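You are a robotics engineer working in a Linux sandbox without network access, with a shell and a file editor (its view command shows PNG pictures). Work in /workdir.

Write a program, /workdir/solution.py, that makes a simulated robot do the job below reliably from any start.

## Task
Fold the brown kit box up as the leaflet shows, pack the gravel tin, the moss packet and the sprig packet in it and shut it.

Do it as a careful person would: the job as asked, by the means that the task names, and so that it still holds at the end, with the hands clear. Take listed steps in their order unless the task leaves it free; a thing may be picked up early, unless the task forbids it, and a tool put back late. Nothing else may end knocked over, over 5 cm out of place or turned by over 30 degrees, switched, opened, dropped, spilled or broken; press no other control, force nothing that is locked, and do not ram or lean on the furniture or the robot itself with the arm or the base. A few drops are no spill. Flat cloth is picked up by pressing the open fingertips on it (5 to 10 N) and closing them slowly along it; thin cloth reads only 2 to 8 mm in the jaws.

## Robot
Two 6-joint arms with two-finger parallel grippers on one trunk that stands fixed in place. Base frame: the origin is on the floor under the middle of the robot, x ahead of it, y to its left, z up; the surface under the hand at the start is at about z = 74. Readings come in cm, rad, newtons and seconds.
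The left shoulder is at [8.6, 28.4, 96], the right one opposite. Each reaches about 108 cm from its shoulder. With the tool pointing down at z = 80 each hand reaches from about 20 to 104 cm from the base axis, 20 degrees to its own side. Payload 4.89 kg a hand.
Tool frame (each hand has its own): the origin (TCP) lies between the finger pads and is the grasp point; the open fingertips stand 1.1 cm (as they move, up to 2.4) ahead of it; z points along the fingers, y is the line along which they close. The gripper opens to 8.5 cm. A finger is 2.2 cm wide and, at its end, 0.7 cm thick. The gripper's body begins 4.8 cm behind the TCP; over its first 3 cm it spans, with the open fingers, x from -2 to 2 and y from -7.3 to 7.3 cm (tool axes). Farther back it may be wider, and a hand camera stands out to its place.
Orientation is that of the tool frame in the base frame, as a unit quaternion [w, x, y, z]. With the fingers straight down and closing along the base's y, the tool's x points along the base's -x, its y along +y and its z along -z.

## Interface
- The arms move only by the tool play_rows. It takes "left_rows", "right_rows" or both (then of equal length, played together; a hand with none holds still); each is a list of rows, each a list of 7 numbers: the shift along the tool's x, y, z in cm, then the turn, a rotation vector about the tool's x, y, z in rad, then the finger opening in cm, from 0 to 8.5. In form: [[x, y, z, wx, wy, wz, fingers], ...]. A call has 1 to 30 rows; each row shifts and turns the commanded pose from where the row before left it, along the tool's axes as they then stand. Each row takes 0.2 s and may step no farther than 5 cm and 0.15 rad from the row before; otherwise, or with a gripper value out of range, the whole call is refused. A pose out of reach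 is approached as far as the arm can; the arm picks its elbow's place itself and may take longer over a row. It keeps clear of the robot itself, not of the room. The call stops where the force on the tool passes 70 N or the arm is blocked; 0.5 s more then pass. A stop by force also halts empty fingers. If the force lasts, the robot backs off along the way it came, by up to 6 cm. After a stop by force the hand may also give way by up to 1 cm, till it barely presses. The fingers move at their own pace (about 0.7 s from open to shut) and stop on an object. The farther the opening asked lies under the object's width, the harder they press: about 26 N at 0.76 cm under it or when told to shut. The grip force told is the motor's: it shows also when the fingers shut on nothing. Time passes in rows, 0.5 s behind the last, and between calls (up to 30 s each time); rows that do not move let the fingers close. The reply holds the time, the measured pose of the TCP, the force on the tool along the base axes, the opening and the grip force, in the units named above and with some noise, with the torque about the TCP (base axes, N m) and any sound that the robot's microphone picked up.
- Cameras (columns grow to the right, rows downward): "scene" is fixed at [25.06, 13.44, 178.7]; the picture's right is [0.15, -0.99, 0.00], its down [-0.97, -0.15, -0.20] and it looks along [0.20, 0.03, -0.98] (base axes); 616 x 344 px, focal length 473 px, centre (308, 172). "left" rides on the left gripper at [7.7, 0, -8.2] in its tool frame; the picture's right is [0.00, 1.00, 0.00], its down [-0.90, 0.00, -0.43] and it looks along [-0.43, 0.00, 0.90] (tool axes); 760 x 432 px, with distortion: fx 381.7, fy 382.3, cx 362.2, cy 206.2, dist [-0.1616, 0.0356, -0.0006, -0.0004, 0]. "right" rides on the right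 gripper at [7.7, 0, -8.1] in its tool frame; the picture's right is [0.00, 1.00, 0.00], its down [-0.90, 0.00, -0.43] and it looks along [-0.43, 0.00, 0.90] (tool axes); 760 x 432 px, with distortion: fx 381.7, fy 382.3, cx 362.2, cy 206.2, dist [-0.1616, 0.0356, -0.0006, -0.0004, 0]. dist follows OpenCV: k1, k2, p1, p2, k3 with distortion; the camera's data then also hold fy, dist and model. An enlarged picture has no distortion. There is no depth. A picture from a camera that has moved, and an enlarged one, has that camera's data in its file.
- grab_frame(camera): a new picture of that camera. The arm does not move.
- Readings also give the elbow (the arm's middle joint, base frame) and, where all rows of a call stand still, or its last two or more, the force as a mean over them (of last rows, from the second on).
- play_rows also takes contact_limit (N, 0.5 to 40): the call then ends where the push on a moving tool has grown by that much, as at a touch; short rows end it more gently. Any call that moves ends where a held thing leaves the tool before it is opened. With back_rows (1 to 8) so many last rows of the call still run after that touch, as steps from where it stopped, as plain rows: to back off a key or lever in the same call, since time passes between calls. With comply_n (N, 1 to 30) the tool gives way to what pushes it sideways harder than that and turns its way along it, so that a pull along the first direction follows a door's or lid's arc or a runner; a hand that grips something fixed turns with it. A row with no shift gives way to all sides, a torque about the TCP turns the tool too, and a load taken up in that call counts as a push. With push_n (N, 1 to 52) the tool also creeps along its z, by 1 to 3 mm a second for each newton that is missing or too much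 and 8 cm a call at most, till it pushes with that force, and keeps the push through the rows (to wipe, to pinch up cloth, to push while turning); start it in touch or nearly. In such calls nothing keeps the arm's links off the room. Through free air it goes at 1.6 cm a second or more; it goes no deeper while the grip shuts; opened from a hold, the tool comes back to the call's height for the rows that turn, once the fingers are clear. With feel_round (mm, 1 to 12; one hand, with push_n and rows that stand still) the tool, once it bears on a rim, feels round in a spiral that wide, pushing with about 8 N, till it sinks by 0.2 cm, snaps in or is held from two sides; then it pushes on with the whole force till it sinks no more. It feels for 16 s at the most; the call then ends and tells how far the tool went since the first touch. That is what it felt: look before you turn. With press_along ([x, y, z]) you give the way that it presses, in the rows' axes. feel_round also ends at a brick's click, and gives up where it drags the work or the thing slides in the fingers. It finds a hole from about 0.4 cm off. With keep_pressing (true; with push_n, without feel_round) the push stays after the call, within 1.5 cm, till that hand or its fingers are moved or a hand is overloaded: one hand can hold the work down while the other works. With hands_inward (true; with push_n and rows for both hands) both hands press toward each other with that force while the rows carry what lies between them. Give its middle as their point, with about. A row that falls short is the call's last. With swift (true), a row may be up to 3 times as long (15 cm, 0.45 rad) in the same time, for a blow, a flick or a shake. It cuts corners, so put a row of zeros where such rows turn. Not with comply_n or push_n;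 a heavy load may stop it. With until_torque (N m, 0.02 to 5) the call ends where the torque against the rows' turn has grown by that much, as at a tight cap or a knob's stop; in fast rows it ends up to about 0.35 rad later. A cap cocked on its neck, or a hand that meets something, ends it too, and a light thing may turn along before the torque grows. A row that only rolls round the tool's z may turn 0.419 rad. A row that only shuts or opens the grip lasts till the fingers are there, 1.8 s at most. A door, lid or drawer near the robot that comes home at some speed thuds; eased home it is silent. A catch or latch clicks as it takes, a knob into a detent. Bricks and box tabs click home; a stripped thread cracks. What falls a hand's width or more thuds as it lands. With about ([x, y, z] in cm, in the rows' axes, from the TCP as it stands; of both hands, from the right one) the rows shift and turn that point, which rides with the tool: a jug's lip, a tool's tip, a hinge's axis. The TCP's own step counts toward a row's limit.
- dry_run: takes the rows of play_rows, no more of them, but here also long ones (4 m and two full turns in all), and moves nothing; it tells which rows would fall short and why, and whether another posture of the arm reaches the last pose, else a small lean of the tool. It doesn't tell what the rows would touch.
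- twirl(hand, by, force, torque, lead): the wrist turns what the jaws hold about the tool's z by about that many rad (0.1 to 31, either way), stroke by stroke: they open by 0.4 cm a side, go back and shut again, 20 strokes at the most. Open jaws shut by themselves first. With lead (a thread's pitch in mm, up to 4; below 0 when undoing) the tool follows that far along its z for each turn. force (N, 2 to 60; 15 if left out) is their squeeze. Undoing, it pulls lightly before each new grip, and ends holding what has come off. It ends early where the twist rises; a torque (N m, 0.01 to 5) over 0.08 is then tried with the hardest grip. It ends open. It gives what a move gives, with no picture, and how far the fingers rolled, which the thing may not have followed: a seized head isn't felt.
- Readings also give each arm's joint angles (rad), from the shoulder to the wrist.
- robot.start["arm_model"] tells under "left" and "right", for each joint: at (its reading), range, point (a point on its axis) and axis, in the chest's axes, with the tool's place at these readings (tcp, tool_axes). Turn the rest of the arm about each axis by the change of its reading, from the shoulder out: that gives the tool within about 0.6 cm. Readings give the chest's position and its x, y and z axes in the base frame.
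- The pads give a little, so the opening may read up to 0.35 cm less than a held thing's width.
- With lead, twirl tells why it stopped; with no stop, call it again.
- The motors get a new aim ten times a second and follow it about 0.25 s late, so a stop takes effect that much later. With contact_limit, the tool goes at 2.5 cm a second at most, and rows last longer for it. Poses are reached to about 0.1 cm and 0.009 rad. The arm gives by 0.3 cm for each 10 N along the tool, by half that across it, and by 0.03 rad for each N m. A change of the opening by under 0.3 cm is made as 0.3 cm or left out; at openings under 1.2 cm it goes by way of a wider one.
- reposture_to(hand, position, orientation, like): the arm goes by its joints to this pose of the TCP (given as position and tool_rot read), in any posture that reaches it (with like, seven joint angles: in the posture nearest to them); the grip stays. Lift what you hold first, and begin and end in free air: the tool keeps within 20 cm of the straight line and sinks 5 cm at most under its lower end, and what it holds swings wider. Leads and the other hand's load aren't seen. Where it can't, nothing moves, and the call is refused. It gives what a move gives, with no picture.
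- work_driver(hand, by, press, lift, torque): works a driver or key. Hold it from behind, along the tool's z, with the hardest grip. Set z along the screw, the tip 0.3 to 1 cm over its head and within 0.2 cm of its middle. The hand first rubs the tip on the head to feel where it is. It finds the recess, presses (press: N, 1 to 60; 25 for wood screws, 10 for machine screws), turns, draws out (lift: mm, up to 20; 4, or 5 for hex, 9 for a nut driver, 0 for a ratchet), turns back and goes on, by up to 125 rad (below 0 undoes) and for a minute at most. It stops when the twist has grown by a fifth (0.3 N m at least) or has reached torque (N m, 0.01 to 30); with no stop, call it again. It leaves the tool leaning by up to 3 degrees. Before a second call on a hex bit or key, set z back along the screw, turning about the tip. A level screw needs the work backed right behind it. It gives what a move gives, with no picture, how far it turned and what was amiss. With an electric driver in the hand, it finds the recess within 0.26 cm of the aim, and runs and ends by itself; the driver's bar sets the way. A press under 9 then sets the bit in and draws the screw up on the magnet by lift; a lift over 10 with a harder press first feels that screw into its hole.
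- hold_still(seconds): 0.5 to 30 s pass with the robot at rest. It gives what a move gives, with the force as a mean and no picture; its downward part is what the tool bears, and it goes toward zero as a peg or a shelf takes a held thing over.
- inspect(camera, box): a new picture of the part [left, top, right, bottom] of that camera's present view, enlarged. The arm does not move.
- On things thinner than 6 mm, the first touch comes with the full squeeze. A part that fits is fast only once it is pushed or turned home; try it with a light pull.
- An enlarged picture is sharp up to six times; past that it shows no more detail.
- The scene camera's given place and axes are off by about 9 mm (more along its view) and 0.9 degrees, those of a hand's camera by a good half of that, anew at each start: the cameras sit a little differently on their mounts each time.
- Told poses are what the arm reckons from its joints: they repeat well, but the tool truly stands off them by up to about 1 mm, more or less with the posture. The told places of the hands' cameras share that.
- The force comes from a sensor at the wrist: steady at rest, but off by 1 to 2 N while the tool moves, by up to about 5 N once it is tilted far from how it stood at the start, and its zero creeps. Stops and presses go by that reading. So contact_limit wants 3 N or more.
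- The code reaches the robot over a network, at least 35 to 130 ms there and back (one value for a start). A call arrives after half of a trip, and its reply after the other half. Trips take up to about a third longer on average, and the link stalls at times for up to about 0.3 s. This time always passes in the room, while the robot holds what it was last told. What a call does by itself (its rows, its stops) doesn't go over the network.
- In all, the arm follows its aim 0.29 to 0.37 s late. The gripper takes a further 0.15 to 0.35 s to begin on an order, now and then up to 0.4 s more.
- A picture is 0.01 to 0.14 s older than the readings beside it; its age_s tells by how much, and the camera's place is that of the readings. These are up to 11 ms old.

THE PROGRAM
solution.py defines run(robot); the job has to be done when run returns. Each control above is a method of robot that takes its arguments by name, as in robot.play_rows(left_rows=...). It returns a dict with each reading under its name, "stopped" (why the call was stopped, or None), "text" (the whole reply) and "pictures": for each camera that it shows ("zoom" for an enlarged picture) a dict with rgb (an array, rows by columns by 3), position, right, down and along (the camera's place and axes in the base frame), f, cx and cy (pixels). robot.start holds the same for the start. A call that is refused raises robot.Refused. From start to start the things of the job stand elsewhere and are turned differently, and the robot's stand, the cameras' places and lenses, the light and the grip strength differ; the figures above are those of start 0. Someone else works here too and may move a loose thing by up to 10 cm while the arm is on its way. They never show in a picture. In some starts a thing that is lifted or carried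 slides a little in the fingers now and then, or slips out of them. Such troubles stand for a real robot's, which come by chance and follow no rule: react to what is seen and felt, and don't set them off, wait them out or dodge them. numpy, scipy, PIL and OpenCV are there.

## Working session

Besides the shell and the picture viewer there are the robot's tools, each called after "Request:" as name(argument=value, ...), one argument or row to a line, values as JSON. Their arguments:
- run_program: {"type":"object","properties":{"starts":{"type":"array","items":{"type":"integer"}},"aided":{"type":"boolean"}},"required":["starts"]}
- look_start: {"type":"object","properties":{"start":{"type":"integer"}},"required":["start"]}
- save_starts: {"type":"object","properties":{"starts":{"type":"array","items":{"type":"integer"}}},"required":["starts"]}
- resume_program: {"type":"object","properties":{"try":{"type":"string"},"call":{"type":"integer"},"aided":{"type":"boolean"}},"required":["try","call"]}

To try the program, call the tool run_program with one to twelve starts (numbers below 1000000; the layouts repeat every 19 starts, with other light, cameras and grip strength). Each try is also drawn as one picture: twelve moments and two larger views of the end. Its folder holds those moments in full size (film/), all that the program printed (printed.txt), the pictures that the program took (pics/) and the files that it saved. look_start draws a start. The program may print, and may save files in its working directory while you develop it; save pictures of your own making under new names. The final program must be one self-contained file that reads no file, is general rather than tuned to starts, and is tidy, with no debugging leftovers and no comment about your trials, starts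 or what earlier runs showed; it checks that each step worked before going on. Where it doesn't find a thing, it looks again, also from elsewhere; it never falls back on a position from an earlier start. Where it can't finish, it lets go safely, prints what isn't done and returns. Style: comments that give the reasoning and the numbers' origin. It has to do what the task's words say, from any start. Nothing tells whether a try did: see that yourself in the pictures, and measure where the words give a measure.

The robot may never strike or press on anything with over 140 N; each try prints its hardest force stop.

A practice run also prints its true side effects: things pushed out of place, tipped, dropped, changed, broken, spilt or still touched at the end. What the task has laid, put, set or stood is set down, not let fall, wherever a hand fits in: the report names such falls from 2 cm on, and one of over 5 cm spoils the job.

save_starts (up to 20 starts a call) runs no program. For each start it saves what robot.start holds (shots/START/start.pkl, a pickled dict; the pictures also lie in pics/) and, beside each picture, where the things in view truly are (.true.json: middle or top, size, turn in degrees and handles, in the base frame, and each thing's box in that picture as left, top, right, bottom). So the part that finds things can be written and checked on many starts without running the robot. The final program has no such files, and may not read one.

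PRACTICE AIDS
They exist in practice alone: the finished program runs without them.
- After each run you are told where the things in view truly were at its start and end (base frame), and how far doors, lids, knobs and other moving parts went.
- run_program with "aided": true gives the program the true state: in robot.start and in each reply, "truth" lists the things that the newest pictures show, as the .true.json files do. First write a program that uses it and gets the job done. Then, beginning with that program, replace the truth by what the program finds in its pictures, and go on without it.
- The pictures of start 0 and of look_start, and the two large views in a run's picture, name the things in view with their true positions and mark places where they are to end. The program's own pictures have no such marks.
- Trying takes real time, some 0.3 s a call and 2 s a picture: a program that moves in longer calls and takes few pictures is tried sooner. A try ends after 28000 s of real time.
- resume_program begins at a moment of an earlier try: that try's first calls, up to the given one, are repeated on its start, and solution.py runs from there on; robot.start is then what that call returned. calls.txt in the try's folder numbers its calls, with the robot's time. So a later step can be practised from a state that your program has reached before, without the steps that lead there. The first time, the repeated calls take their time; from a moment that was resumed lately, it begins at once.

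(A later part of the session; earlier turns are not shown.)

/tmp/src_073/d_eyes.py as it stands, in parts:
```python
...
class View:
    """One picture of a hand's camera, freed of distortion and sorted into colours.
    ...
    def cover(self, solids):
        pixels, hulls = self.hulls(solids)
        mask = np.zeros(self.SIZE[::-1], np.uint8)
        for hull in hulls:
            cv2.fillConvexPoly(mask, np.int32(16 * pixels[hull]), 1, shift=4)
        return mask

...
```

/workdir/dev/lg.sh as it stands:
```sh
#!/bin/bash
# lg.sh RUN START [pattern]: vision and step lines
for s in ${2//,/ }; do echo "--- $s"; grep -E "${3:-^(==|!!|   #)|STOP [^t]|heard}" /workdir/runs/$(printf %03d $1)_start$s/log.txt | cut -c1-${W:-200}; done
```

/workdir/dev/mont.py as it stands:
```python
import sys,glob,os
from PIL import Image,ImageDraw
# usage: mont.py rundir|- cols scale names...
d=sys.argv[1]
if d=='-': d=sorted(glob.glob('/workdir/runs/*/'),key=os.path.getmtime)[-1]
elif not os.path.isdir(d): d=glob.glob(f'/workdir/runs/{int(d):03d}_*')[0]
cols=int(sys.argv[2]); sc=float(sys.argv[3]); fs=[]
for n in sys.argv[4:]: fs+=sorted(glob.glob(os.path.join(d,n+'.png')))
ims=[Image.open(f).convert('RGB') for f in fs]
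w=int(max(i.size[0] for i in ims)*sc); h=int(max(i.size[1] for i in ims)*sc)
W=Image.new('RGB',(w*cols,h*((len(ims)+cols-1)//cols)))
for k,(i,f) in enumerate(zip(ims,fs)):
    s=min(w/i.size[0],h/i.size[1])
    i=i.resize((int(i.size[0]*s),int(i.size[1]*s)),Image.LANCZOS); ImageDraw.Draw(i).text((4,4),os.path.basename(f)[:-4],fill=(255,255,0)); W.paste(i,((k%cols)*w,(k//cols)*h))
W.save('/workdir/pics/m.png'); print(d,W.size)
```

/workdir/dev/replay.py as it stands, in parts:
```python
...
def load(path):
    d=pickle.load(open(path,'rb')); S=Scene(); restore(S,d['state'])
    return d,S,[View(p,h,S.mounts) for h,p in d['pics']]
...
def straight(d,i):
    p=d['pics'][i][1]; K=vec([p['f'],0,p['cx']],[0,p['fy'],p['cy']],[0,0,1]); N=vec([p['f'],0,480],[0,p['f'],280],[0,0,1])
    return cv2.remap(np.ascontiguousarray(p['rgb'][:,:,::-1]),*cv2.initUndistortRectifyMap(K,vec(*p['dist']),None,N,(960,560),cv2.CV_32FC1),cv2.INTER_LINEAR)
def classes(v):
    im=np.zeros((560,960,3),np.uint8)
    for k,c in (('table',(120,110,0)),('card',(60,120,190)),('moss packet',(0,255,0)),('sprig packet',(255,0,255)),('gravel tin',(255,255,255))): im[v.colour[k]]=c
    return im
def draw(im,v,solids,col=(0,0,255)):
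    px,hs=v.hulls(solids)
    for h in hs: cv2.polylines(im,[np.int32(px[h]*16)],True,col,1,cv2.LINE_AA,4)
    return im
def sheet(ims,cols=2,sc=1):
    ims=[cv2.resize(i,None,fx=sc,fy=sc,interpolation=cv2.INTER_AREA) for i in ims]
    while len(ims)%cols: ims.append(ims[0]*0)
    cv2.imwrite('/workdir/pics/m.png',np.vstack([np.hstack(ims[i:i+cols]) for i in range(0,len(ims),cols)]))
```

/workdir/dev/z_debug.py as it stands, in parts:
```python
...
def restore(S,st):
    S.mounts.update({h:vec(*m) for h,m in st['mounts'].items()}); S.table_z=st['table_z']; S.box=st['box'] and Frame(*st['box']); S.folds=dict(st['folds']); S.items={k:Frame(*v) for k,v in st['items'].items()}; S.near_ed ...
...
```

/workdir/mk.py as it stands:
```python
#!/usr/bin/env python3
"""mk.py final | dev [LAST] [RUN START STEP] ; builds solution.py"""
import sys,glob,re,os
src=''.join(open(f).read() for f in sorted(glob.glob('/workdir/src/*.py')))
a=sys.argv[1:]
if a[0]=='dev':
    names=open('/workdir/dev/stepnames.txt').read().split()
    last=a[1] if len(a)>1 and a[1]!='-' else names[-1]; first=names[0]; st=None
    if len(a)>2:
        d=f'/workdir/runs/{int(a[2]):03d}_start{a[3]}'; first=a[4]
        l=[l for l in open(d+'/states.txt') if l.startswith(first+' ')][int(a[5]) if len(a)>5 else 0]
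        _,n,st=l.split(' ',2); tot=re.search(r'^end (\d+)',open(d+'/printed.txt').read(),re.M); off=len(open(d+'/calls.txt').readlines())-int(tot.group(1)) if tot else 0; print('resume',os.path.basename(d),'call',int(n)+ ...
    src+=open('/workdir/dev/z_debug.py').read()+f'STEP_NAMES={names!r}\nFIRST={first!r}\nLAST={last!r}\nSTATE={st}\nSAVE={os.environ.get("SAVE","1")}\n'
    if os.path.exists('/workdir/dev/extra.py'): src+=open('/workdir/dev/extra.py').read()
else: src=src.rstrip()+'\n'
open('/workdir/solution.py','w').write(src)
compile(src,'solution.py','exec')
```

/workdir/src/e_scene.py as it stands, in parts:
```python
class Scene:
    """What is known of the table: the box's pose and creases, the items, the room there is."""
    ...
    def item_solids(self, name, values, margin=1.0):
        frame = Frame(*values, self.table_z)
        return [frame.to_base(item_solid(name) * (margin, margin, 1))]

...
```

```bash
cd /workdir && dev/lg.sh 77 3
```

```text
--- 3
== shut call 0 NS=89 FS=90 NBE=89 FBE=87 WT=90 IW=89 BW=18 LID=-3 NW=91 FWG=92 FL=63
   #1 fit_box [45.9  -8.2  -0.81] z73.99 err [-0.59 20.23 -4.3 ] back wall=88/17.5 lid=92/-2.8 the box is not seen where and as it should be
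!! trouble in shut : the box is not seen where and as it should be
   #2 fit_box [45.9  -8.2  -0.81] z73.99 err [-0.59 20.23 -4.3 ] back wall=88/17.5 lid=92/-2.8 the box is not seen where and as it should be
   #3 search_box [ 46.69 -27.78   5.  ] z73.99 err [0.18 0.66 1.5 ] 
   #4 fit_box [ 46.59 -27.99   3.62] z73.99 err [0.09 0.45 0.13] back wall=21/17.5 lid=-7/-2.8 
   #5 fit_box [45.92 -7.96 -0.24] z73.99 err [0.06 0.01 0.1 ] 
== shut call 32 NS=89 FS=90 NFE=90 FFE=90 NBE=89 FBE=87 FW=90 WT=89 IW=90 BW=18 LID=-3 NW=91 FWG=92 FL=63
   #6 fit_box [45.92 -7.89 -0.34] z73.99 err [ 0.06  0.07 -0.  ] back wall=19/17.8 lid=-9/-2.7 
   #7 fit_box [45.8  -8.03 -0.3 ] z73.99 err [-0.03  0.06  0.26] 
   #8 fit_box [45.89 -7.73 -0.12] z73.99 err [0.05 0.01 0.18] back wall=86/87.7 lid=92/93.1 
   #9 fit_box [45.9  -7.72 -0.05] z73.99 err [0.04 0.02 0.26] back wall=85/87.7 lid=92/93.3 
```

```bash
cd /workdir; SAVE=0 ./mk.py dev
```

```text
(no output)
```

Request:
run_program(
  starts=[6,7,8,10,11,12],
  aided=true,
)

```text
start 6: the program ran to its end; ended at 808 s after 406 calls; force stops 0; side effects: none; picture: runs/078_start6/film.png
truly, at the start (base frame, cm): brown kit box middle [50.1, 5.8, 74.1], turned -19.0 degrees; gravel tin middle [44.3, -22.5, 75.0], turned -124.0 degrees; brown kit box inside top [50.1, 6.0, 74.3], turned -19.0 degrees; moss packet middle [66.3, -29.7, 75.0], turned -104.0 degrees; sprig packet middle [68.8, -19.4, 75.0], turned 87.0 degrees; brown kit box right back ear middle [65.3, 13.5, 74.1], turned to 0.0 degrees (shut 90.0, open 0.0); brown kit box back wall middle [54.2, 17.4, 74.1], turned to -0.0 degrees (shut 90.0, open 0.0); brown kit box right side middle [61.2, 1.9, 74.1], turned to 0.0 degrees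 (shut 90.0, open 0.0); brown kit box right lid wing middle [68.4, 25.3, 74.1], turned to 0.0 degrees (shut 90.0, open 0.0); brown kit box lid middle [58.1, 28.6, 74.1], turned to 0.0 degrees (shut 90.0, open 0.0); leaflet middle [85.8, 9.8, 87.3], turned -96.0 degrees; brown kit box left back ear middle [43.0, 21.3, 74.1], turned to 0.0 degrees (shut 90.0, open 0.0); brown kit box left side middle [38.9, 9.7, 74.1], turned to 0.0 degrees (shut 90.0, open 0.0); brown kit box right front ear middle [57.1, -9.7, 74.1], turned to -0.0 degrees (shut 90.0, open 0.0); brown kit box left lid wing middle [48.0, 32.5, 74.1], turned to 0.0 degrees (shut 90.0, open 0.0); brown kit box front wall middle [46.0, -5.8, 74.1], turned to -0.0 degrees (shut 90.0, open 0.0)
truly, at the end (base frame, cm): brown kit box wall top middle [53.7, -17.2, 79.4], turned to 93.9 degrees (shut 90.0, open 0.0); brown kit box front wall middle [53.7, -17.5, 76.8], turned to 89.5 degrees (shut 90.0, open 0.0); brown kit box lid flap middle [53.7, -16.4, 77.0], turned to 85.4 degrees (shut 90.0, open 0.0); brown kit box inner wall middle [53.7, -16.9, 76.8], turned to 86.6 degrees (shut 90.0, open 0.0); brown kit box lid middle [53.7, -7.2, 79.3], turned to 93.0 degrees (shut 90.0, open 0.0); brown kit box right lid wing middle [62.4, -7.5, 77.2], turned to 90.8 degrees (shut 90.0, open 0.0); brown kit box right side middle [62.9, -7.9, 76.8], turned to 89.7 degrees (shut 90.0, open 0.0); brown kit box left lid wing middle [45.0, -7.5, 77.2], turned to 89.8 degrees (shut 90.0, open 0.0); brown kit box left side middle [44.5, -7.9, 76.8], turned to 89.7 degrees (shut 90.0, open 0.0); brown kit box back wall middle [53.7, 1.9, 76.8], turned to 87.7 degrees (shut 90.0, open 0.0); leaflet middle [85.8,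 9.8, 87.3], turned -96.0 degrees
truly, parts that move: brown kit box right back ear turns from 90 (shut) to 0 (open) degrees: 0 at the start, 0 to 150.9 on the way, 89.5 at the end; brown kit box back wall turns from 90 (shut) to 0 (open) degrees: -0 at the start, -0.2 to 90.5 on the way, 87.7 at the end; brown kit box right side turns from 90 (shut) to 0 (open) degrees: 0 at the start, 0 to 130.3 on the way, 89.7 at the end; brown kit box right lid wing turns from 90 (shut) to 0 (open) degrees: 0 at the start, 0 to 156 on the way, 90.8 at the end; brown kit box lid turns from 90 (shut) to 0 (open) degrees: 0 at the start, -2.5 to 93.1 on the way, 93 at the end; brown kit box left back ear turns from 90 (shut) to 0 (open) degrees: 0 at the start, -0.1 to 151 on the way, 89.5 at the end; brown kit box left side turns from 90 (shut) to 0 (open) degrees: 0 at the start, 0 to 129.4 on the way, 89.7 at the end; brown kit box right front ear turns from 90 (shut) to 0 (open) degrees: -0 at the start, -0 to 139.2 on the way, 89.6 at the end
Trying again: stopped in row 8 (right hand): the held thing left the tool; the commanded pose is now the measured one
The box is folded, packed and shut.
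end 406 calls 808 s sim, 615 s real  NS=90 FS=90 NFE=90 FFE=90 NBE=90 FBE=90 FW=90 WT=94 IW=87 BW=88 LID=93 NW=90 FWG=91 FL=85

start 7: the program ran to its end; ended at 753 s after 362 calls; force stops 0; side effects: none; picture: runs/078_start7/film.png
truly, at the start (base frame, cm): brown kit box middle [49.7, 9.2, 74.1], turned -2.0 degrees; gravel tin middle [37.7, -20.7, 75.0], turned 166.0 degrees; brown kit box inside top [49.7, 9.4, 74.3], turned -2.0 degrees; moss packet middle [66.1, -8.1, 75.0], turned 64.0 degrees; sprig packet middle [53.3, -26.8, 75.0], turned -179.0 degrees; leaflet middle [81.2, 29.1, 87.3], turned -91.0 degrees; brown kit box right back ear middle [62.0, 20.9, 74.1], turned to 0.0 degrees (shut 90.0, open 0.0); brown kit box right lid wing middle [61.5, 33.2, 74.1], turned to 0.0 degrees (shut 90.0, open 0.0); brown kit box back wall middle [50.3, 21.5, 74.1], turned to -0.0 degrees (shut 90.0, open 0.0); brown kit box right side middle [61.5, 8.7, 74.1], turned to 0.0 degrees (shut 90.0, open 0.0); brown kit box lid middle [50.8, 33.3, 74.1], turned to 0.0 degrees (shut 90.0, open 0.0); brown kit box inner wall middle [49.0, -9.1, 74.1], turned to -0.0 degrees (shut 90.0, open 0.0); brown kit box right front ear middle [61.0, -3.6, 74.1], turned to -0.0 degrees (shut 90.0, open 0.0); brown kit box left back ear middle [38.5, 21.9, 74.1], turned to 0.0 degrees (shut 90.0, open 0.0); brown kit box wall top middle [49.1, -6.1, 74.1], turned to -0.0 degrees (shut 90.0, open 0.0); brown kit box lid flap middle [51.2, 44.6, 74.1], turned to 0.0 degrees (shut 90.0, open 0.0)
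truly, at the end (base frame, cm): brown kit box wall top middle [48.5, -17.5, 79.4], turned to 94.3 degrees (shut 90.0, open 0.0); brown kit box front wall middle [48.5, -17.8, 76.8], turned to 89.5 degrees (shut 90.0, open 0.0); brown kit box lid flap middle [48.5, -16.7, 77.0], turned to 85.6 degrees (shut 90.0, open 0.0); brown kit box inner wall middle [48.5, -17.1, 76.8], turned to 86.0 degrees (shut 90.0, open 0.0); brown kit box lid middle [48.5, -7.4, 79.3], turned to 93.0 degrees (shut 90.0, open 0.0); brown kit box right lid wing middle [57.2, -7.8, 77.2], turned to 91.3 degrees (shut 90.0, open 0.0); brown kit box right side middle [57.7, -8.2, 76.8], turned to 89.7 degrees (shut 90.0, open 0.0); brown kit box left lid wing middle [39.8, -7.7, 77.2], turned to 90.0 degrees (shut 90.0, open 0.0); brown kit box left side middle [39.3, -8.1, 76.8], turned to 89.7 degrees (shut 90.0, open 0.0); brown kit box back wall middle [48.5, 1.6, 76.8], turned to 87.7 degrees (shut 90.0, open 0.0); leaflet middle [81.2, 29.1, 87.3], turned -91.0 degrees
truly, parts that move: brown kit box right back ear turns from 90 (shut) to 0 (open) degrees: 0 at the start, -0.1 to 148.7 on the way, 89.5 at the end; brown kit box right lid wing turns from 90 (shut) to 0 (open) degrees: 0 at the start, 0 to 156.6 on the way, 91.3 at the end; brown kit box back wall turns from 90 (shut) to 0 (open) degrees: -0 at the start, -0.2 to 90.5 on the way, 87.7 at the end; brown kit box right side turns from 90 (shut) to 0 (open) degrees: 0 at the start, 0 to 131.8 on the way, 89.7 at the end; brown kit box lid turns from 90 (shut) to 0 (open) degrees: 0 at the start, -2.5 to 93 on the way, 93 at the end; brown kit box inner wall turns from 90 (shut) to 0 (open) degrees: -0 at the start, -0 to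 108.7 on the way, 86 at the end; brown kit box right front ear turns from 90 (shut) to 0 (open) degrees: -0 at the start, -0 to 138.6 on the way, 89.6 at the end; brown kit box left back ear turns from 90 (shut) to 0 (open) degrees: 0 at the start, -0.1 to 151.3 on the way, 89.5 at the end
The box is folded, packed and shut.
end 362 calls 752 s sim, 565 s real  NS=90 FS=90 NFE=90 FFE=90 NBE=90 FBE=90 FW=90 WT=94 IW=86 BW=88 LID=93 NW=90 FWG=91 FL=86

start 8: the program ran to its end; ended at 803 s after 418 calls; force stops 0; side effects: none; picture: runs/078_start8/film.png
truly, at the start (base frame, cm): brown kit box middle [38.5, 19.6, 74.1], turned -37.0 degrees; gravel tin middle [53.9, -1.5, 75.0], turned -172.0 degrees; brown kit box inside top [38.6, 19.7, 74.3], turned -37.0 degrees; moss packet middle [41.6, -21.7, 75.0], turned -93.0 degrees; sprig packet middle [44.9, -11.1, 75.0], turned -62.0 degrees; leaflet middle [77.5, 27.7, 87.3], turned -90.0 degrees; brown kit box right lid wing middle [62.0, 32.4, 74.1], turned to 0.0 degrees (shut 90.0, open 0.0); brown kit box lid flap middle [60.1, 47.7, 74.1], turned to 0.0 degrees (shut 90.0, open 0.0); brown kit box lid middle [53.2, 38.7, 74.1], turned to 0.0 degrees (shut 90.0, open 0.0); brown kit box right back ear middle [55.3, 22.1, 74.1], turned to 0.0 degrees (shut 90.0, open 0.0); brown kit box back wall middle [46.0, 29.4, 74.1], turned to -0.0 degrees (shut 90.0, open 0.0); brown kit box left lid wing middle [44.8, 45.6, 74.1], turned to 0.0 degrees (shut 90.0, open 0.0); brown kit box left back ear middle [36.6, 36.5, 74.1], turned to 0.0 degrees (shut 90.0, open 0.0); brown kit box right side middle [47.9, 12.4, 74.1], turned to 0.0 degrees (shut 90.0, open 0.0); brown kit box right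 front ear middle [40.4, 2.7, 74.1], turned to -0.0 degrees (shut 90.0, open 0.0); brown kit box left side middle [29.1, 26.7, 74.1], turned to 0.0 degrees (shut 90.0, open 0.0)
truly, at the end (base frame, cm): brown kit box wall top middle [45.9, -17.3, 79.4], turned to 93.3 degrees (shut 90.0, open 0.0); brown kit box front wall middle [45.9, -17.6, 76.8], turned to 89.5 degrees (shut 90.0, open 0.0); brown kit box lid flap middle [45.9, -16.5, 77.0], turned to 85.8 degrees (shut 90.0, open 0.0); brown kit box inner wall middle [45.9, -17.0, 76.8], turned to 86.8 degrees (shut 90.0, open 0.0); brown kit box lid middle [45.9, -7.2, 79.3], turned to 93.1 degrees (shut 90.0, open 0.0); brown kit box right lid wing middle [54.5, -7.6, 77.2], turned to 90.9 degrees (shut 90.0, open 0.0); brown kit box right side middle [55.0, -7.9, 76.8], turned to 89.6 degrees (shut 90.0, open 0.0); brown kit box left lid wing middle [37.2, -7.6, 77.2], turned to 89.8 degrees (shut 90.0, open 0.0); brown kit box left side middle [36.7, -8.0, 76.8], turned to 89.6 degrees (shut 90.0, open 0.0); brown kit box back wall middle [45.9, 1.8, 76.8], turned to 87.7 degrees (shut 90.0, open 0.0); leaflet middle [77.5, 27.7, 87.3], turned -90.0 degrees
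truly, parts that move: brown kit box right lid wing turns from 90 (shut) to 0 (open) degrees: 0 at the start, 0 to 156.1 on the way, 90.9 at the end; brown kit box lid flap turns from 90 (shut) to 0 (open) degrees: 0 at the start, 0 to 109.6 on the way, 85.8 at the end; brown kit box lid turns from 90 (shut) to 0 (open) degrees: 0 at the start, -2.5 to 93.1 on the way, 93.1 at the end; brown kit box right back ear turns from 90 (shut) to 0 (open) degrees: 0 at the start, 0 to 149.1 on the way, 89.5 at the end; brown kit box back wall turns from 90 (shut) to 0 (open) degrees: -0 at the start, -0.2 to 90.5 on the way, 87.7 at the end; brown kit box left lid wing turns from 90 (shut) to 0 (open) degrees: 0 at the start, 0 to 153.9 on the way, 89.8 at the end; brown kit box left back ear turns from 90 (shut) to 0 (open) degrees: 0 at the start, -0.3 to 152.9 on the way, 89.5 at the end; brown kit box right side turns from 90 (shut) to 0 (open) degrees: 0 at the start, 0 to 131.4 on the way, 89.6 at the end
Trouble in pack: the sprig packet is nowhere to be seen
The box is folded, packed and shut.
end 418 calls 803 s sim, 591 s real  NS=90 FS=90 NFE=90 FFE=90 NBE=90 FBE=90 FW=90 WT=93 IW=87 BW=88 LID=93 NW=90 FWG=91 FL=86

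start 10: the program ran to its end; ended at 782 s after 378 calls; force stops 0; side effects: none; picture: runs/078_start10/film.png
truly, at the start (base frame, cm): brown kit box middle [39.3, 11.7, 74.1], turned -19.0 degrees; gravel tin middle [48.9, -16.0, 75.0], turned -35.0 degrees; brown kit box inside top [39.3, 11.8, 74.3], turned -19.0 degrees; moss packet middle [35.9, -17.7, 75.0], turned -75.0 degrees; sprig packet middle [58.3, -23.6, 75.0], turned 88.0 degrees; brown kit box right side middle [50.5, 7.9, 74.1], turned to 0.0 degrees (shut 90.0, open 0.0); brown kit box right back ear middle [54.4, 19.5, 74.1], turned to 0.0 degrees (shut 90.0, open 0.0); leaflet middle [77.7, 21.1, 87.3], turned -95.0 degrees; brown kit box right front ear middle [46.6, -3.7, 74.1], turned to -0.0 degrees (shut 90.0, open 0.0); brown kit box back wall middle [43.2, 23.3, 74.1], turned to -0.0 degrees (shut 90.0, open 0.0); brown kit box right lid wing middle [57.3, 31.4, 74.1], turned to 0.0 degrees (shut 90.0, open 0.0); brown kit box front wall middle [35.3, 0.0, 74.1], turned to -0.0 degrees (shut 90.0, open 0.0); brown kit box wall top middle [34.4, -2.9, 74.1], turned to -0.0 degrees (shut 90.0, open 0.0); brown kit box lid middle [47.0, 34.5, 74.1], turned to 0.0 degrees (shut 90.0, open 0.0); brown kit box inner wall middle [33.5, -5.6, 74.1], turned to 0.0 degrees (shut 90.0, open 0.0); brown kit box left side middle [28.1, 15.4, 74.1], turned to 0.0 degrees (shut 90.0, open 0.0)
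truly, at the end (base frame, cm): brown kit box wall top middle [46.4, -17.0, 79.4], turned to 94.9 degrees (shut 90.0, open 0.0); brown kit box front wall middle [46.4, -17.4, 76.8], turned to 89.5 degrees (shut 90.0, open 0.0); brown kit box inner wall middle [46.4, -16.7, 76.8], turned to 85.5 degrees (shut 90.0, open 0.0); brown kit box lid flap middle [46.4, -16.3, 76.6], turned to 84.1 degrees (shut 90.0, open 0.0); brown kit box lid middle [46.4, -7.0, 79.1], turned to 94.3 degrees (shut 90.0, open 0.0); brown kit box right lid wing middle [55.1, -7.3, 77.0], turned to 91.4 degrees (shut 90.0, open 0.0); brown kit box right side middle [55.6, -7.8, 76.8], turned to 90.0 degrees (shut 90.0, open 0.0); brown kit box left lid wing middle [37.7, -7.2, 77.0], turned to 89.5 degrees (shut 90.0, open 0.0); brown kit box left side middle [37.3, -7.6, 76.8], turned to 89.8 degrees (shut 90.0, open 0.0); brown kit box back wall middle [46.5, 2.1, 76.8], turned to 87.7 degrees (shut 90.0, open 0.0); leaflet middle [77.7, 21.1, 87.3], turned -95.0 degrees
truly, parts that move: brown kit box right side turns from 90 (shut) to 0 (open) degrees: 0 at the start, 0 to 132.5 on the way, 90 at the end; brown kit box right back ear turns from 90 (shut) to 0 (open) degrees: 0 at the start, -0.1 to 148.4 on the way, 89.5 at the end; brown kit box right front ear turns from 90 (shut) to 0 (open) degrees: -0 at the start, -0 to 137.6 on the way, 89.6 at the end; brown kit box back wall turns from 90 (shut) to 0 (open) degrees: -0 at the start, -0.2 to 90.5 on the way, 87.7 at the end; brown kit box right lid wing turns from 90 (shut) to 0 (open) degrees: 0 at the start, 0 to 156.7 on the way, 91.4 at the end; brown kit box front wall turns from 90 (shut) to 0 (open) degrees: -0 at the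 start, -0 to 91.2 on the way, 89.5 at the end; brown kit box wall top turns from 90 (shut) to 0 (open) degrees: -0 at the start, -0 to 97.3 on the way, 94.9 at the end; brown kit box lid turns from 90 (shut) to 0 (open) degrees: 0 at the start, -2.5 to 94.3 on the way, 94.3 at the end
The box is folded, packed and shut.
end 378 calls 782 s sim, 584 s real  NS=90 FS=90 NFE=90 FFE=90 NBE=90 FBE=90 FW=90 WT=95 IW=86 BW=88 LID=94 NW=90 FWG=91 FL=84

start 11: the program ran to its end; ended at 746 s after 380 calls; force stops 0; side effects: none; picture: runs/078_start11/film.png
truly, at the start (base frame, cm): brown kit box middle [47.4, 20.0, 74.1], turned -11.0 degrees; gravel tin middle [67.0, -3.3, 75.0], turned 84.0 degrees; brown kit box inside top [47.4, 20.2, 74.3], turned -11.0 degrees; moss packet middle [37.8, -6.3, 75.0], turned 84.0 degrees; sprig packet middle [51.6, -15.6, 75.0], turned 34.0 degrees; brown kit box lid middle [52.1, 43.7, 74.1], turned to 0.0 degrees (shut 90.0, open 0.0); brown kit box back wall middle [49.8, 32.1, 74.1], turned to -0.0 degrees (shut 90.0, open 0.0); brown kit box right lid wing middle [62.7, 41.9, 74.1], turned to 0.0 degrees (shut 90.0, open 0.0); brown kit box right back ear middle [61.3, 29.7, 74.1], turned to 0.0 degrees (shut 90.0, open 0.0); leaflet middle [77.5, 37.1, 87.3], turned -85.0 degrees; brown kit box left lid wing middle [41.5, 46.1, 74.1], turned to 0.0 degrees (shut 90.0, open 0.0); brown kit box left back ear middle [38.2, 34.3, 74.1], turned to 0.0 degrees (shut 90.0, open 0.0); brown kit box lid flap middle [54.3, 54.8, 74.1], turned to 0.0 degrees (shut 90.0, open 0.0); brown kit box right side middle [59.0, 17.7, 74.1], turned to 0.0 degrees (shut 90.0, open 0.0); brown kit box right front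 ear middle [56.6, 5.7, 74.1], turned to -0.0 degrees (shut 90.0, open 0.0); brown kit box left side middle [35.8, 22.3, 74.1], turned to 0.0 degrees (shut 90.0, open 0.0)
truly, at the end (base frame, cm): brown kit box wall top middle [46.3, -16.7, 79.4], turned to 94.5 degrees (shut 90.0, open 0.0); brown kit box front wall middle [46.3, -17.0, 76.8], turned to 89.5 degrees (shut 90.0, open 0.0); brown kit box lid flap middle [46.3, -15.9, 76.9], turned to 85.2 degrees (shut 90.0, open 0.0); brown kit box inner wall middle [46.3, -16.4, 76.8], turned to 85.9 degrees (shut 90.0, open 0.0); brown kit box lid middle [46.3, -6.7, 79.3], turned to 93.3 degrees (shut 90.0, open 0.0); brown kit box right lid wing middle [55.0, -7.0, 77.2], turned to 89.6 degrees (shut 90.0, open 0.0); brown kit box right side middle [55.4, -7.4, 76.8], turned to 90.0 degrees (shut 90.0, open 0.0); brown kit box left lid wing middle [37.6, -7.0, 77.2], turned to 89.9 degrees (shut 90.0, open 0.0); brown kit box left side middle [37.1, -7.4, 76.8], turned to 89.8 degrees (shut 90.0, open 0.0); brown kit box back wall middle [46.3, 2.4, 76.8], turned to 87.7 degrees (shut 90.0, open 0.0); leaflet middle [77.5, 37.1, 87.3], turned -85.0 degrees
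truly, parts that move: brown kit box lid turns from 90 (shut) to 0 (open) degrees: 0 at the start, -2.5 to 93.3 on the way, 93.3 at the end; brown kit box back wall turns from 90 (shut) to 0 (open) degrees: -0 at the start, -0.2 to 90.5 on the way, 87.7 at the end; brown kit box right lid wing turns from 90 (shut) to 0 (open) degrees: 0 at the start, 0 to 153.7 on the way, 89.6 at the end; brown kit box right back ear turns from 90 (shut) to 0 (open) degrees: 0 at the start, -0.2 to 150 on the way, 89.5 at the end; brown kit box left lid wing turns from 90 (shut) to 0 (open) degrees: 0 at the start, 0 to 154.6 on the way, 89.9 at the end; brown kit box left back ear turns from 90 (shut) to 0 (open) degrees: 0 at the start, -0.1 to 149.2 on the way, 89.5 at the end; brown kit box lid flap turns from 90 (shut) to 0 (open) degrees: 0 at the start, 0 to 105.5 on the way, 85.2 at the end; brown kit box right side turns from 90 (shut) to 0 (open) degrees: 0 at the start, 0 to 132.8 on the way, 90 at the end
Trying again: stopped in row 6 (right hand): the held thing left the tool; the commanded pose is now the measured one
The box is folded, packed and shut.
end 380 calls 746 s sim, 560 s real  NS=90 FS=90 NFE=90 FFE=90 NBE=90 FBE=90 FW=90 WT=94 IW=86 BW=88 LID=93 NW=90 FWG=90 FL=85

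start 12: the program ran to its end; ended at 770 s after 374 calls; force stops 0; side effects: none; picture: runs/078_start12/film.png
truly, at the start (base frame, cm): brown kit box middle [47.1, 8.3, 74.1], turned -19.0 degrees; gravel tin middle [65.0, -7.4, 75.0], turned 100.0 degrees; brown kit box inside top [47.2, 8.5, 74.3], turned -19.0 degrees; moss packet middle [62.1, -22.2, 75.0], turned 146.0 degrees; sprig packet middle [33.8, -23.4, 75.0], turned 23.0 degrees; brown kit box back wall middle [51.1, 20.0, 74.1], turned to -0.0 degrees (shut 90.0, open 0.0); brown kit box right back ear middle [62.2, 16.2, 74.1], turned to 0.0 degrees (shut 90.0, open 0.0); brown kit box lid middle [54.8, 31.2, 74.1], turned to 0.0 degrees (shut 90.0, open 0.0); brown kit box left back ear middle [39.9, 23.7, 74.1], turned to 0.0 degrees (shut 90.0, open 0.0); brown kit box right lid wing middle [65.2, 28.1, 74.1], turned to 0.0 degrees (shut 90.0, open 0.0); brown kit box left lid wing middle [44.7, 34.9, 74.1], turned to 0.0 degrees (shut 90.0, open 0.0); brown kit box right side middle [58.4, 4.5, 74.1], turned to 0.0 degrees (shut 90.0, open 0.0); brown kit box left side middle [35.9, 12.1, 74.1], turned to 0.0 degrees (shut 90.0, open 0.0); brown kit box lid flap middle [58.4, 41.9, 74.1], turned to 0.0 degrees (shut 90.0, open 0.0); leaflet middle [83.0, 17.2, 87.3], turned -91.0 degrees; brown kit box right front ear middle [54.4, -7.1, 74.1], turned to -0.0 degrees (shut 90.0, open 0.0)
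truly, at the end (base frame, cm): brown kit box wall top middle [45.9, -17.5, 79.4], turned to 94.1 degrees (shut 90.0, open 0.0); brown kit box front wall middle [45.9, -17.8, 76.8], turned to 89.5 degrees (shut 90.0, open 0.0); brown kit box inner wall middle [45.9, -17.1, 76.8], turned to 86.1 degrees (shut 90.0, open 0.0); brown kit box lid flap middle [45.9, -16.7, 76.9], turned to 85.2 degrees (shut 90.0, open 0.0); brown kit box lid middle [45.9, -7.4, 79.3], turned to 93.5 degrees (shut 90.0, open 0.0); brown kit box right lid wing middle [54.6, -7.7, 77.2], turned to 90.7 degrees (shut 90.0, open 0.0); brown kit box right side middle [55.1, -8.1, 76.8], turned to 89.9 degrees (shut 90.0, open 0.0); brown kit box left lid wing middle [37.2, -7.7, 77.2], turned to 89.5 degrees (shut 90.0, open 0.0); brown kit box left side middle [36.8, -8.1, 76.8], turned to 89.7 degrees (shut 90.0, open 0.0); brown kit box back wall middle [45.9, 1.7, 76.8], turned to 87.7 degrees (shut 90.0, open 0.0); leaflet middle [83.0, 17.2, 87.3], turned -91.0 degrees
truly, parts that move: brown kit box back wall turns from 90 (shut) to 0 (open) degrees: -0 at the start, -0.2 to 90.5 on the way, 87.7 at the end; brown kit box right back ear turns from 90 (shut) to 0 (open) degrees: 0 at the start, 0 to 148.3 on the way, 89.5 at the end; brown kit box lid turns from 90 (shut) to 0 (open) degrees: 0 at the start, -2.5 to 93.5 on the way, 93.5 at the end; brown kit box left back ear turns from 90 (shut) to 0 (open) degrees: 0 at the start, -0.3 to 152.1 on the way, 89.5 at the end; brown kit box right lid wing turns from 90 (shut) to 0 (open) degrees: 0 at the start, 0 to 155.7 on the way, 90.7 at the end; brown kit box left lid wing turns from 90 (shut) to 0 (open) degrees: 0 at the start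, 0 to 153.9 on the way, 89.5 at the end; brown kit box right side turns from 90 (shut) to 0 (open) degrees: 0 at the start, 0 to 129.9 on the way, 89.9 at the end; brown kit box left side turns from 90 (shut) to 0 (open) degrees: 0 at the start, 0 to 131 on the way, 89.7 at the end
The box is folded, packed and shut.
end 374 calls 770 s sim, 583 s real  NS=90 FS=90 NFE=90 FFE=90 NBE=90 FBE=90 FW=90 WT=94 IW=86 BW=88 LID=94 NW=90 FWG=91 FL=85
```

```bash
cd /workdir; echo "--- 8"; awk '/^== pack/{p=1} /^== draw/{p=0} p' runs/078_start8/log.txt | grep -E 'sprig|STOP|!!|==|fit' | cut -c1-150 | head -24; for s in 6 11; do echo "--- $s"; awk '/^== pack/{p=1} /^== draw/{p=0} p' runs/078_start$s/log.txt | grep -B5 -A12 'left the tool' | cut -c1-170; done
```

```text
--- 8
== pack call 209 NS=90 FS=90 NFE=90 FFE=90 NBE=89 FBE=87 FW=90 WT=94 IW=85 BW=32 LID=-1
   #24 fit_box [45.73 26.13  1.68] z74.00 err [-0.01 -0.11  0.15] 
   #26 find_item sprig packet [ 45.   -11.14 -62.  ] err [ 0.1  -0.04  0.  ] 
   #29 find_item sprig packet [ 45.   -11.14 -62.  ] err [ 0.1  -0.04  0.  ] 
   #31 fit_box [45.74 26.12  1.72] z74.00 err [ 0.01 -0.11  0.15] 
   #33 find_item sprig packet [ 45.   -11.14 -62.  ] err [ 0.1  -0.04  0.  ] 
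   #36 find_item sprig packet [ 45.   -11.14 -62.  ] err [ 0.1  -0.04  0.  ] 
   #39 find_item sprig packet [ 44.86 -11.1  -62.  ] err [-0.04  0.    0.  ] 
   #42 find_item sprig packet [ 44.86 -11.1  -62.  ] err [-0.04  0.    0.  ] 
   #45 find_item sprig packet [ 44.86 -11.1  -62.  ] err [-0.04  0.    0.  ] 
   #48 find_item sprig packet [ 44.86 -11.1  -62.  ] err [-0.04  0.    0.  ] 
   #51 find_item sprig packet [ 44.86 -11.1  -62.  ] err [-0.04  0.    0.  ] 
   #54 find_item sprig packet [ 44.93 -11.17 -62.  ] err [ 0.03 -0.07  0.  ] 
   #57 find_item sprig packet [ 44.93 -11.17 -62.  ] err [ 0.03 -0.07  0.  ] 
!! trouble in pack : the sprig packet is nowhere to be seen
   #59 fit_box [45.72 26.13  1.71] z74.00 err [-0.01 -0.1   0.14] back wall=32/32.3 lid=-1/-1.3 
== pack call 268 NS=90 FS=90 NFE=90 FFE=90 NBE=89 FBE=87 FW=90 WT=94 IW=85 BW=32 LID=-1
   #60 fit_box [45.73 26.16  1.7 ] z74.00 err [-0.01 -0.08  0.17] 
   #62 find_item sprig packet [ 44.99 -11.11 -61.  ] err [ 0.09 -0.01  1.  ] 
   #65 find_item sprig packet [45.65 30.01  3.  ] err [ 0.25 -0.09  1.  ] 
   #67 fit_box [45.73 26.12  1.73] z74.00 err [-0.   -0.12  0.16] 
   #69 find_item sprig packet [45.65 30.01  3.  ] err [ 0.25 -0.09  1.  ] 
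   #72 find_item sprig packet [45.65 30.01  3.  ] err [ 0.25 -0.09  1.  ] 
--- 6
 257   502 play r[ -9.94 -45.37   7.98] w7.80 F[0 0 0]
 258   503 hold
 259   506 play r[ -9.89 -45.26   0.8 ] w7.80 F[0 0 1]
 260   509 play r[ -9.9  -45.26   0.17] w5.28 F[1 0 1]
 261   510 play r[ -9.9  -45.26   0.78] w5.28 F[ 0  0 -1]
 262   512 play r[ -3.05 -31.63   3.7 ] w0.00 F[0 0 0] STOP stopped in row 8 (right hand): the held thing left the tool; the comma
 263   513 hold
 264   515 play r[ -3.04 -31.63   3.76] w3.00 F[0 0 0]
 265   516 play r[ -3.08 -31.63  11.76] w3.00 F[0 0 0]
 266   518 play r[ -3.07 -31.61  26.06] w3.00 F[0 0 0]
 267   520 play r[ -9.94 -45.3   14.02] w8.53 F[1 0 0]
 268   521 hold
   #41 find_item moss packet [51.07 20.23  1.  ] err [0.07 0.03 1.  ] 
   #42 find_item sprig packet [54.01 27.1   1.  ] err [0.21 0.1  1.  ] 
   #43 find_item gravel tin [ 47.11 -17.06   0.  ] err [  0.21   0.14 -74.  ] 
 270   522 play r[ -7.21 -40.03  13.97] w8.53 F[0 0 0]
 271   523 hold
   #44 find_item moss packet [51.07 20.23  1.  ] err [0.07 0.03 1.  ] 
--- 11
 235   453 play r[ 19.99 -26.83   8.02] w7.80 F[0 0 1]
 236   454 hold
 237   458 play r[ 20.03 -26.79   0.83] w7.80 F[ 0 -1  1]
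 238   460 play r[ 20.03 -26.8    0.22] w5.25 F[ 0 -1  3]
 239   461 play r[ 20.03 -26.8    0.78] w5.25 F[ 1  0 -1]
 240   462 play r[ 12.7  -22.28   3.68] w2.76 F[ 1 -1  0] STOP stopped in row 6 (right hand): the held thing left the tool; the comma
 241   464 hold
 242   465 play r[ 12.69 -22.28   3.69] w3.00 F[1 0 0]
 243   466 play r[ 12.65 -22.3   11.7 ] w3.00 F[0 0 0]
 244   468 play r[ 12.67 -22.32  25.99] w3.00 F[0 0 0]
 245   469 play r[ 19.96 -26.77  13.97] w8.52 F[0 0 1]
 246   470 hold
   #40 find_item moss packet [43.97 21.13 -1.  ] err [ 0.07  0.03 -1.  ] 
   #41 find_item sprig packet [47.26 27.99  0.  ] err [0.26 0.19 0.  ] 
   #42 find_item gravel tin [64.74 -1.77  0.  ] err [  0.04   0.13 -80.  ] 
 248   474 play l[ 1.97 28.03 28.02] w8.52 F[0 0 0] r[  2.03 -13.95  27.96] w8.52 F[0 0 0]
 249   474 hold
   #43 fit_box [47.22 23.77 -0.27] z74.01 err [-0.02  0.21  0.01] 
```

```bash
cd /workdir && ls runs/078_start8/pics/*.png | sed 's/.*\///' | tr '\n' ' ' | cut -c500-1300; python3 dev/mont.py runs/078_start8 3 0.55 'pics/2[6-9]?_right' 'pics/3[0-2]?_right'
```

```text
g 226_right.png 246_left.png 247_right.png 250_left.png 251_right.png 255_right.png 269_right.png 272_left.png 273_right.png 276_right.png 279_right.png 282_right.png 285_right.png 289_right.png 292_right.png 295_right.png 298_right.png 301_right.png 308_left.png 309_right.png 313_left.png 314_right.png 317_right.png 330_right.png 333_left.png 334_right.png 337_right.png 350_right.png 353_left.png 354_right.png 365_left.png 366_right.png 376_left.png 389_left.png 401_left.png 414_left.png 419_left.png 420_right.png 446_right.png 459_left.png 460_right.png 468_left.png 469_right.png 
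runs/078_start8 (1254, 1185)
```

View /workdir/pics/m.png

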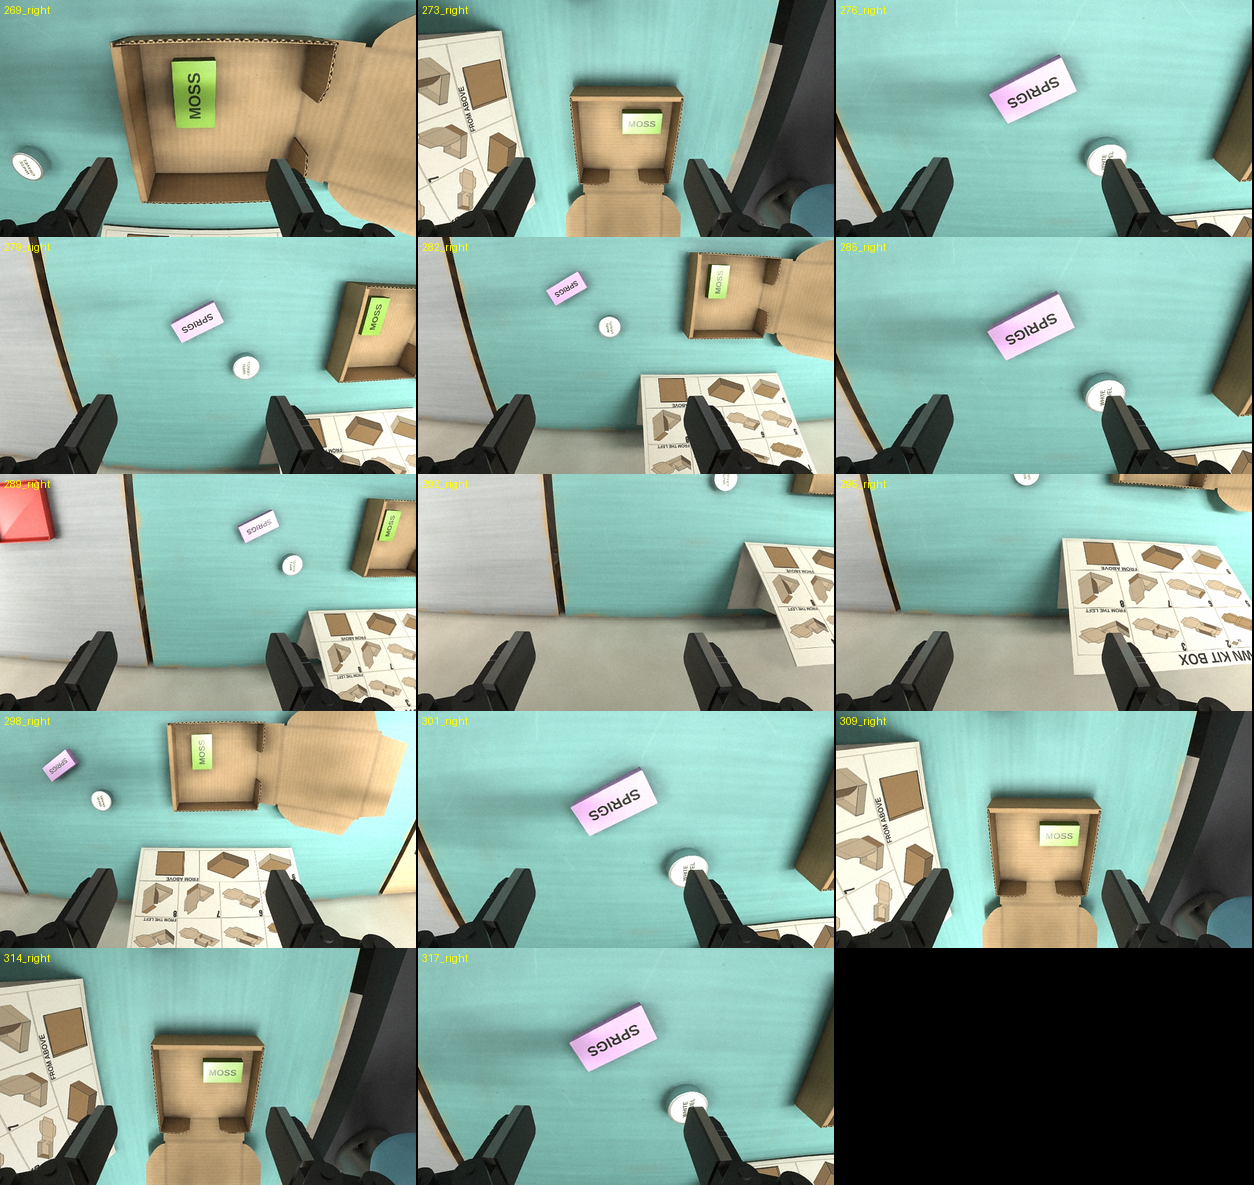

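```bash
cd /workdir && cat > dev/pic.py <<'E'
exec(open('dev/replay.py').read())
import json,os
from PIL import Image
def scene_of(rd,step='pack'):
    L=[l for l in open(rd+'/states.txt') if l.startswith(step+' ')]
    S=Scene(); restore(S,eval(L[0].split(' ',2)[2])); return S
def view_of(f,S):
    p=json.load(open(f[:-3]+'json')); p['rgb']=np.array(Image.open(f).convert('RGB'))
    v=View(p,'left' if 'left' in f else 'right',S.mounts); v.img=straight(dict(pics=[(0,p)]),0); return v
E
cat > /tmp/a.py <<'E'
exec(open('dev/pic.py').read())
rd='runs/078_start8'; S=scene_of(rd); ims=[]
for n,name,pos in ((276,'sprig packet',(44.9,-11.1,-62)),(289,'sprig packet',(44.9,-11.1,-62)),(309,'moss packet',(42.6,23.3,1.7)),(289,'gravel tin',(53.9,-1.5,0))):
    v=view_of(f'{rd}/pics/{n}_right.png',S); sol=S.item_solids(name,pos); c=v.cover(sol)>0
    px=v.img[c][:,::-1]; px=px[px.max(1)>150]; o=np.argsort(px[:,1].astype(int)+px[:,2]); print(name,n,[px[o[int(q*len(o))]].tolist() for q in (.1,.3,.5,.7,.9)], {k:round(m[c].mean(),2) for k,m in v.colour.items()}, 'table',np.median(v.img[v.colour['table']],0)[::-1])
    ys,xs=np.nonzero(c); x,y=int(xs.mean()),int(ys.mean()); x=np.clip(x,130,830);y=np.clip(y,90,470)
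    ims+= [draw(v.img,v,sol)[y-90:y+90,x-130:x+130],classes(v)[y-90:y+90,x-130:x+130]]
sheet(ims,4,1.0)
E
python3 /tmp/a.py
```

```text
sprig packet 276 [[241, 190, 243], [253, 219, 254], [254, 236, 253], [254, 244, 254], [254, 251, 253]] {'table': np.float64(0.03), 'card': np.float64(0.0), 'moss packet': np.float64(0.0), 'sprig packet': np.float64(0.38), 'gravel tin': np.float64(0.34)} table [152. 214. 203.]
sprig packet 289 [[169, 182, 195], [254, 233, 253], [254, 242, 253], [254, 252, 253], [255, 255, 255]] {'table': np.float64(0.01), 'card': np.float64(0.0), 'moss packet': np.float64(0.0), 'sprig packet': np.float64(0.12), 'gravel tin': np.float64(0.54)} table [150. 212. 201.]
moss packet 309 [[202, 204, 131], [224, 255, 161], [243, 253, 191], [252, 252, 209], [253, 252, 248]] {'table': np.float64(0.0), 'card': np.float64(0.06), 'moss packet': np.float64(0.37), 'sprig packet': np.float64(0.0), 'gravel tin': np.float64(0.28)} table [156. 221. 210.]
gravel tin 289 [[167, 198, 189], [245, 244, 238], [248, 254, 252], [253, 255, 254], [255, 255, 255]] {'table': np.float64(0.22), 'card': np.float64(0.0), 'moss packet': np.float64(0.0), 'sprig packet': np.float64(0.0), 'gravel tin': np.float64(0.75)} table [150. 212. 201.]
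```

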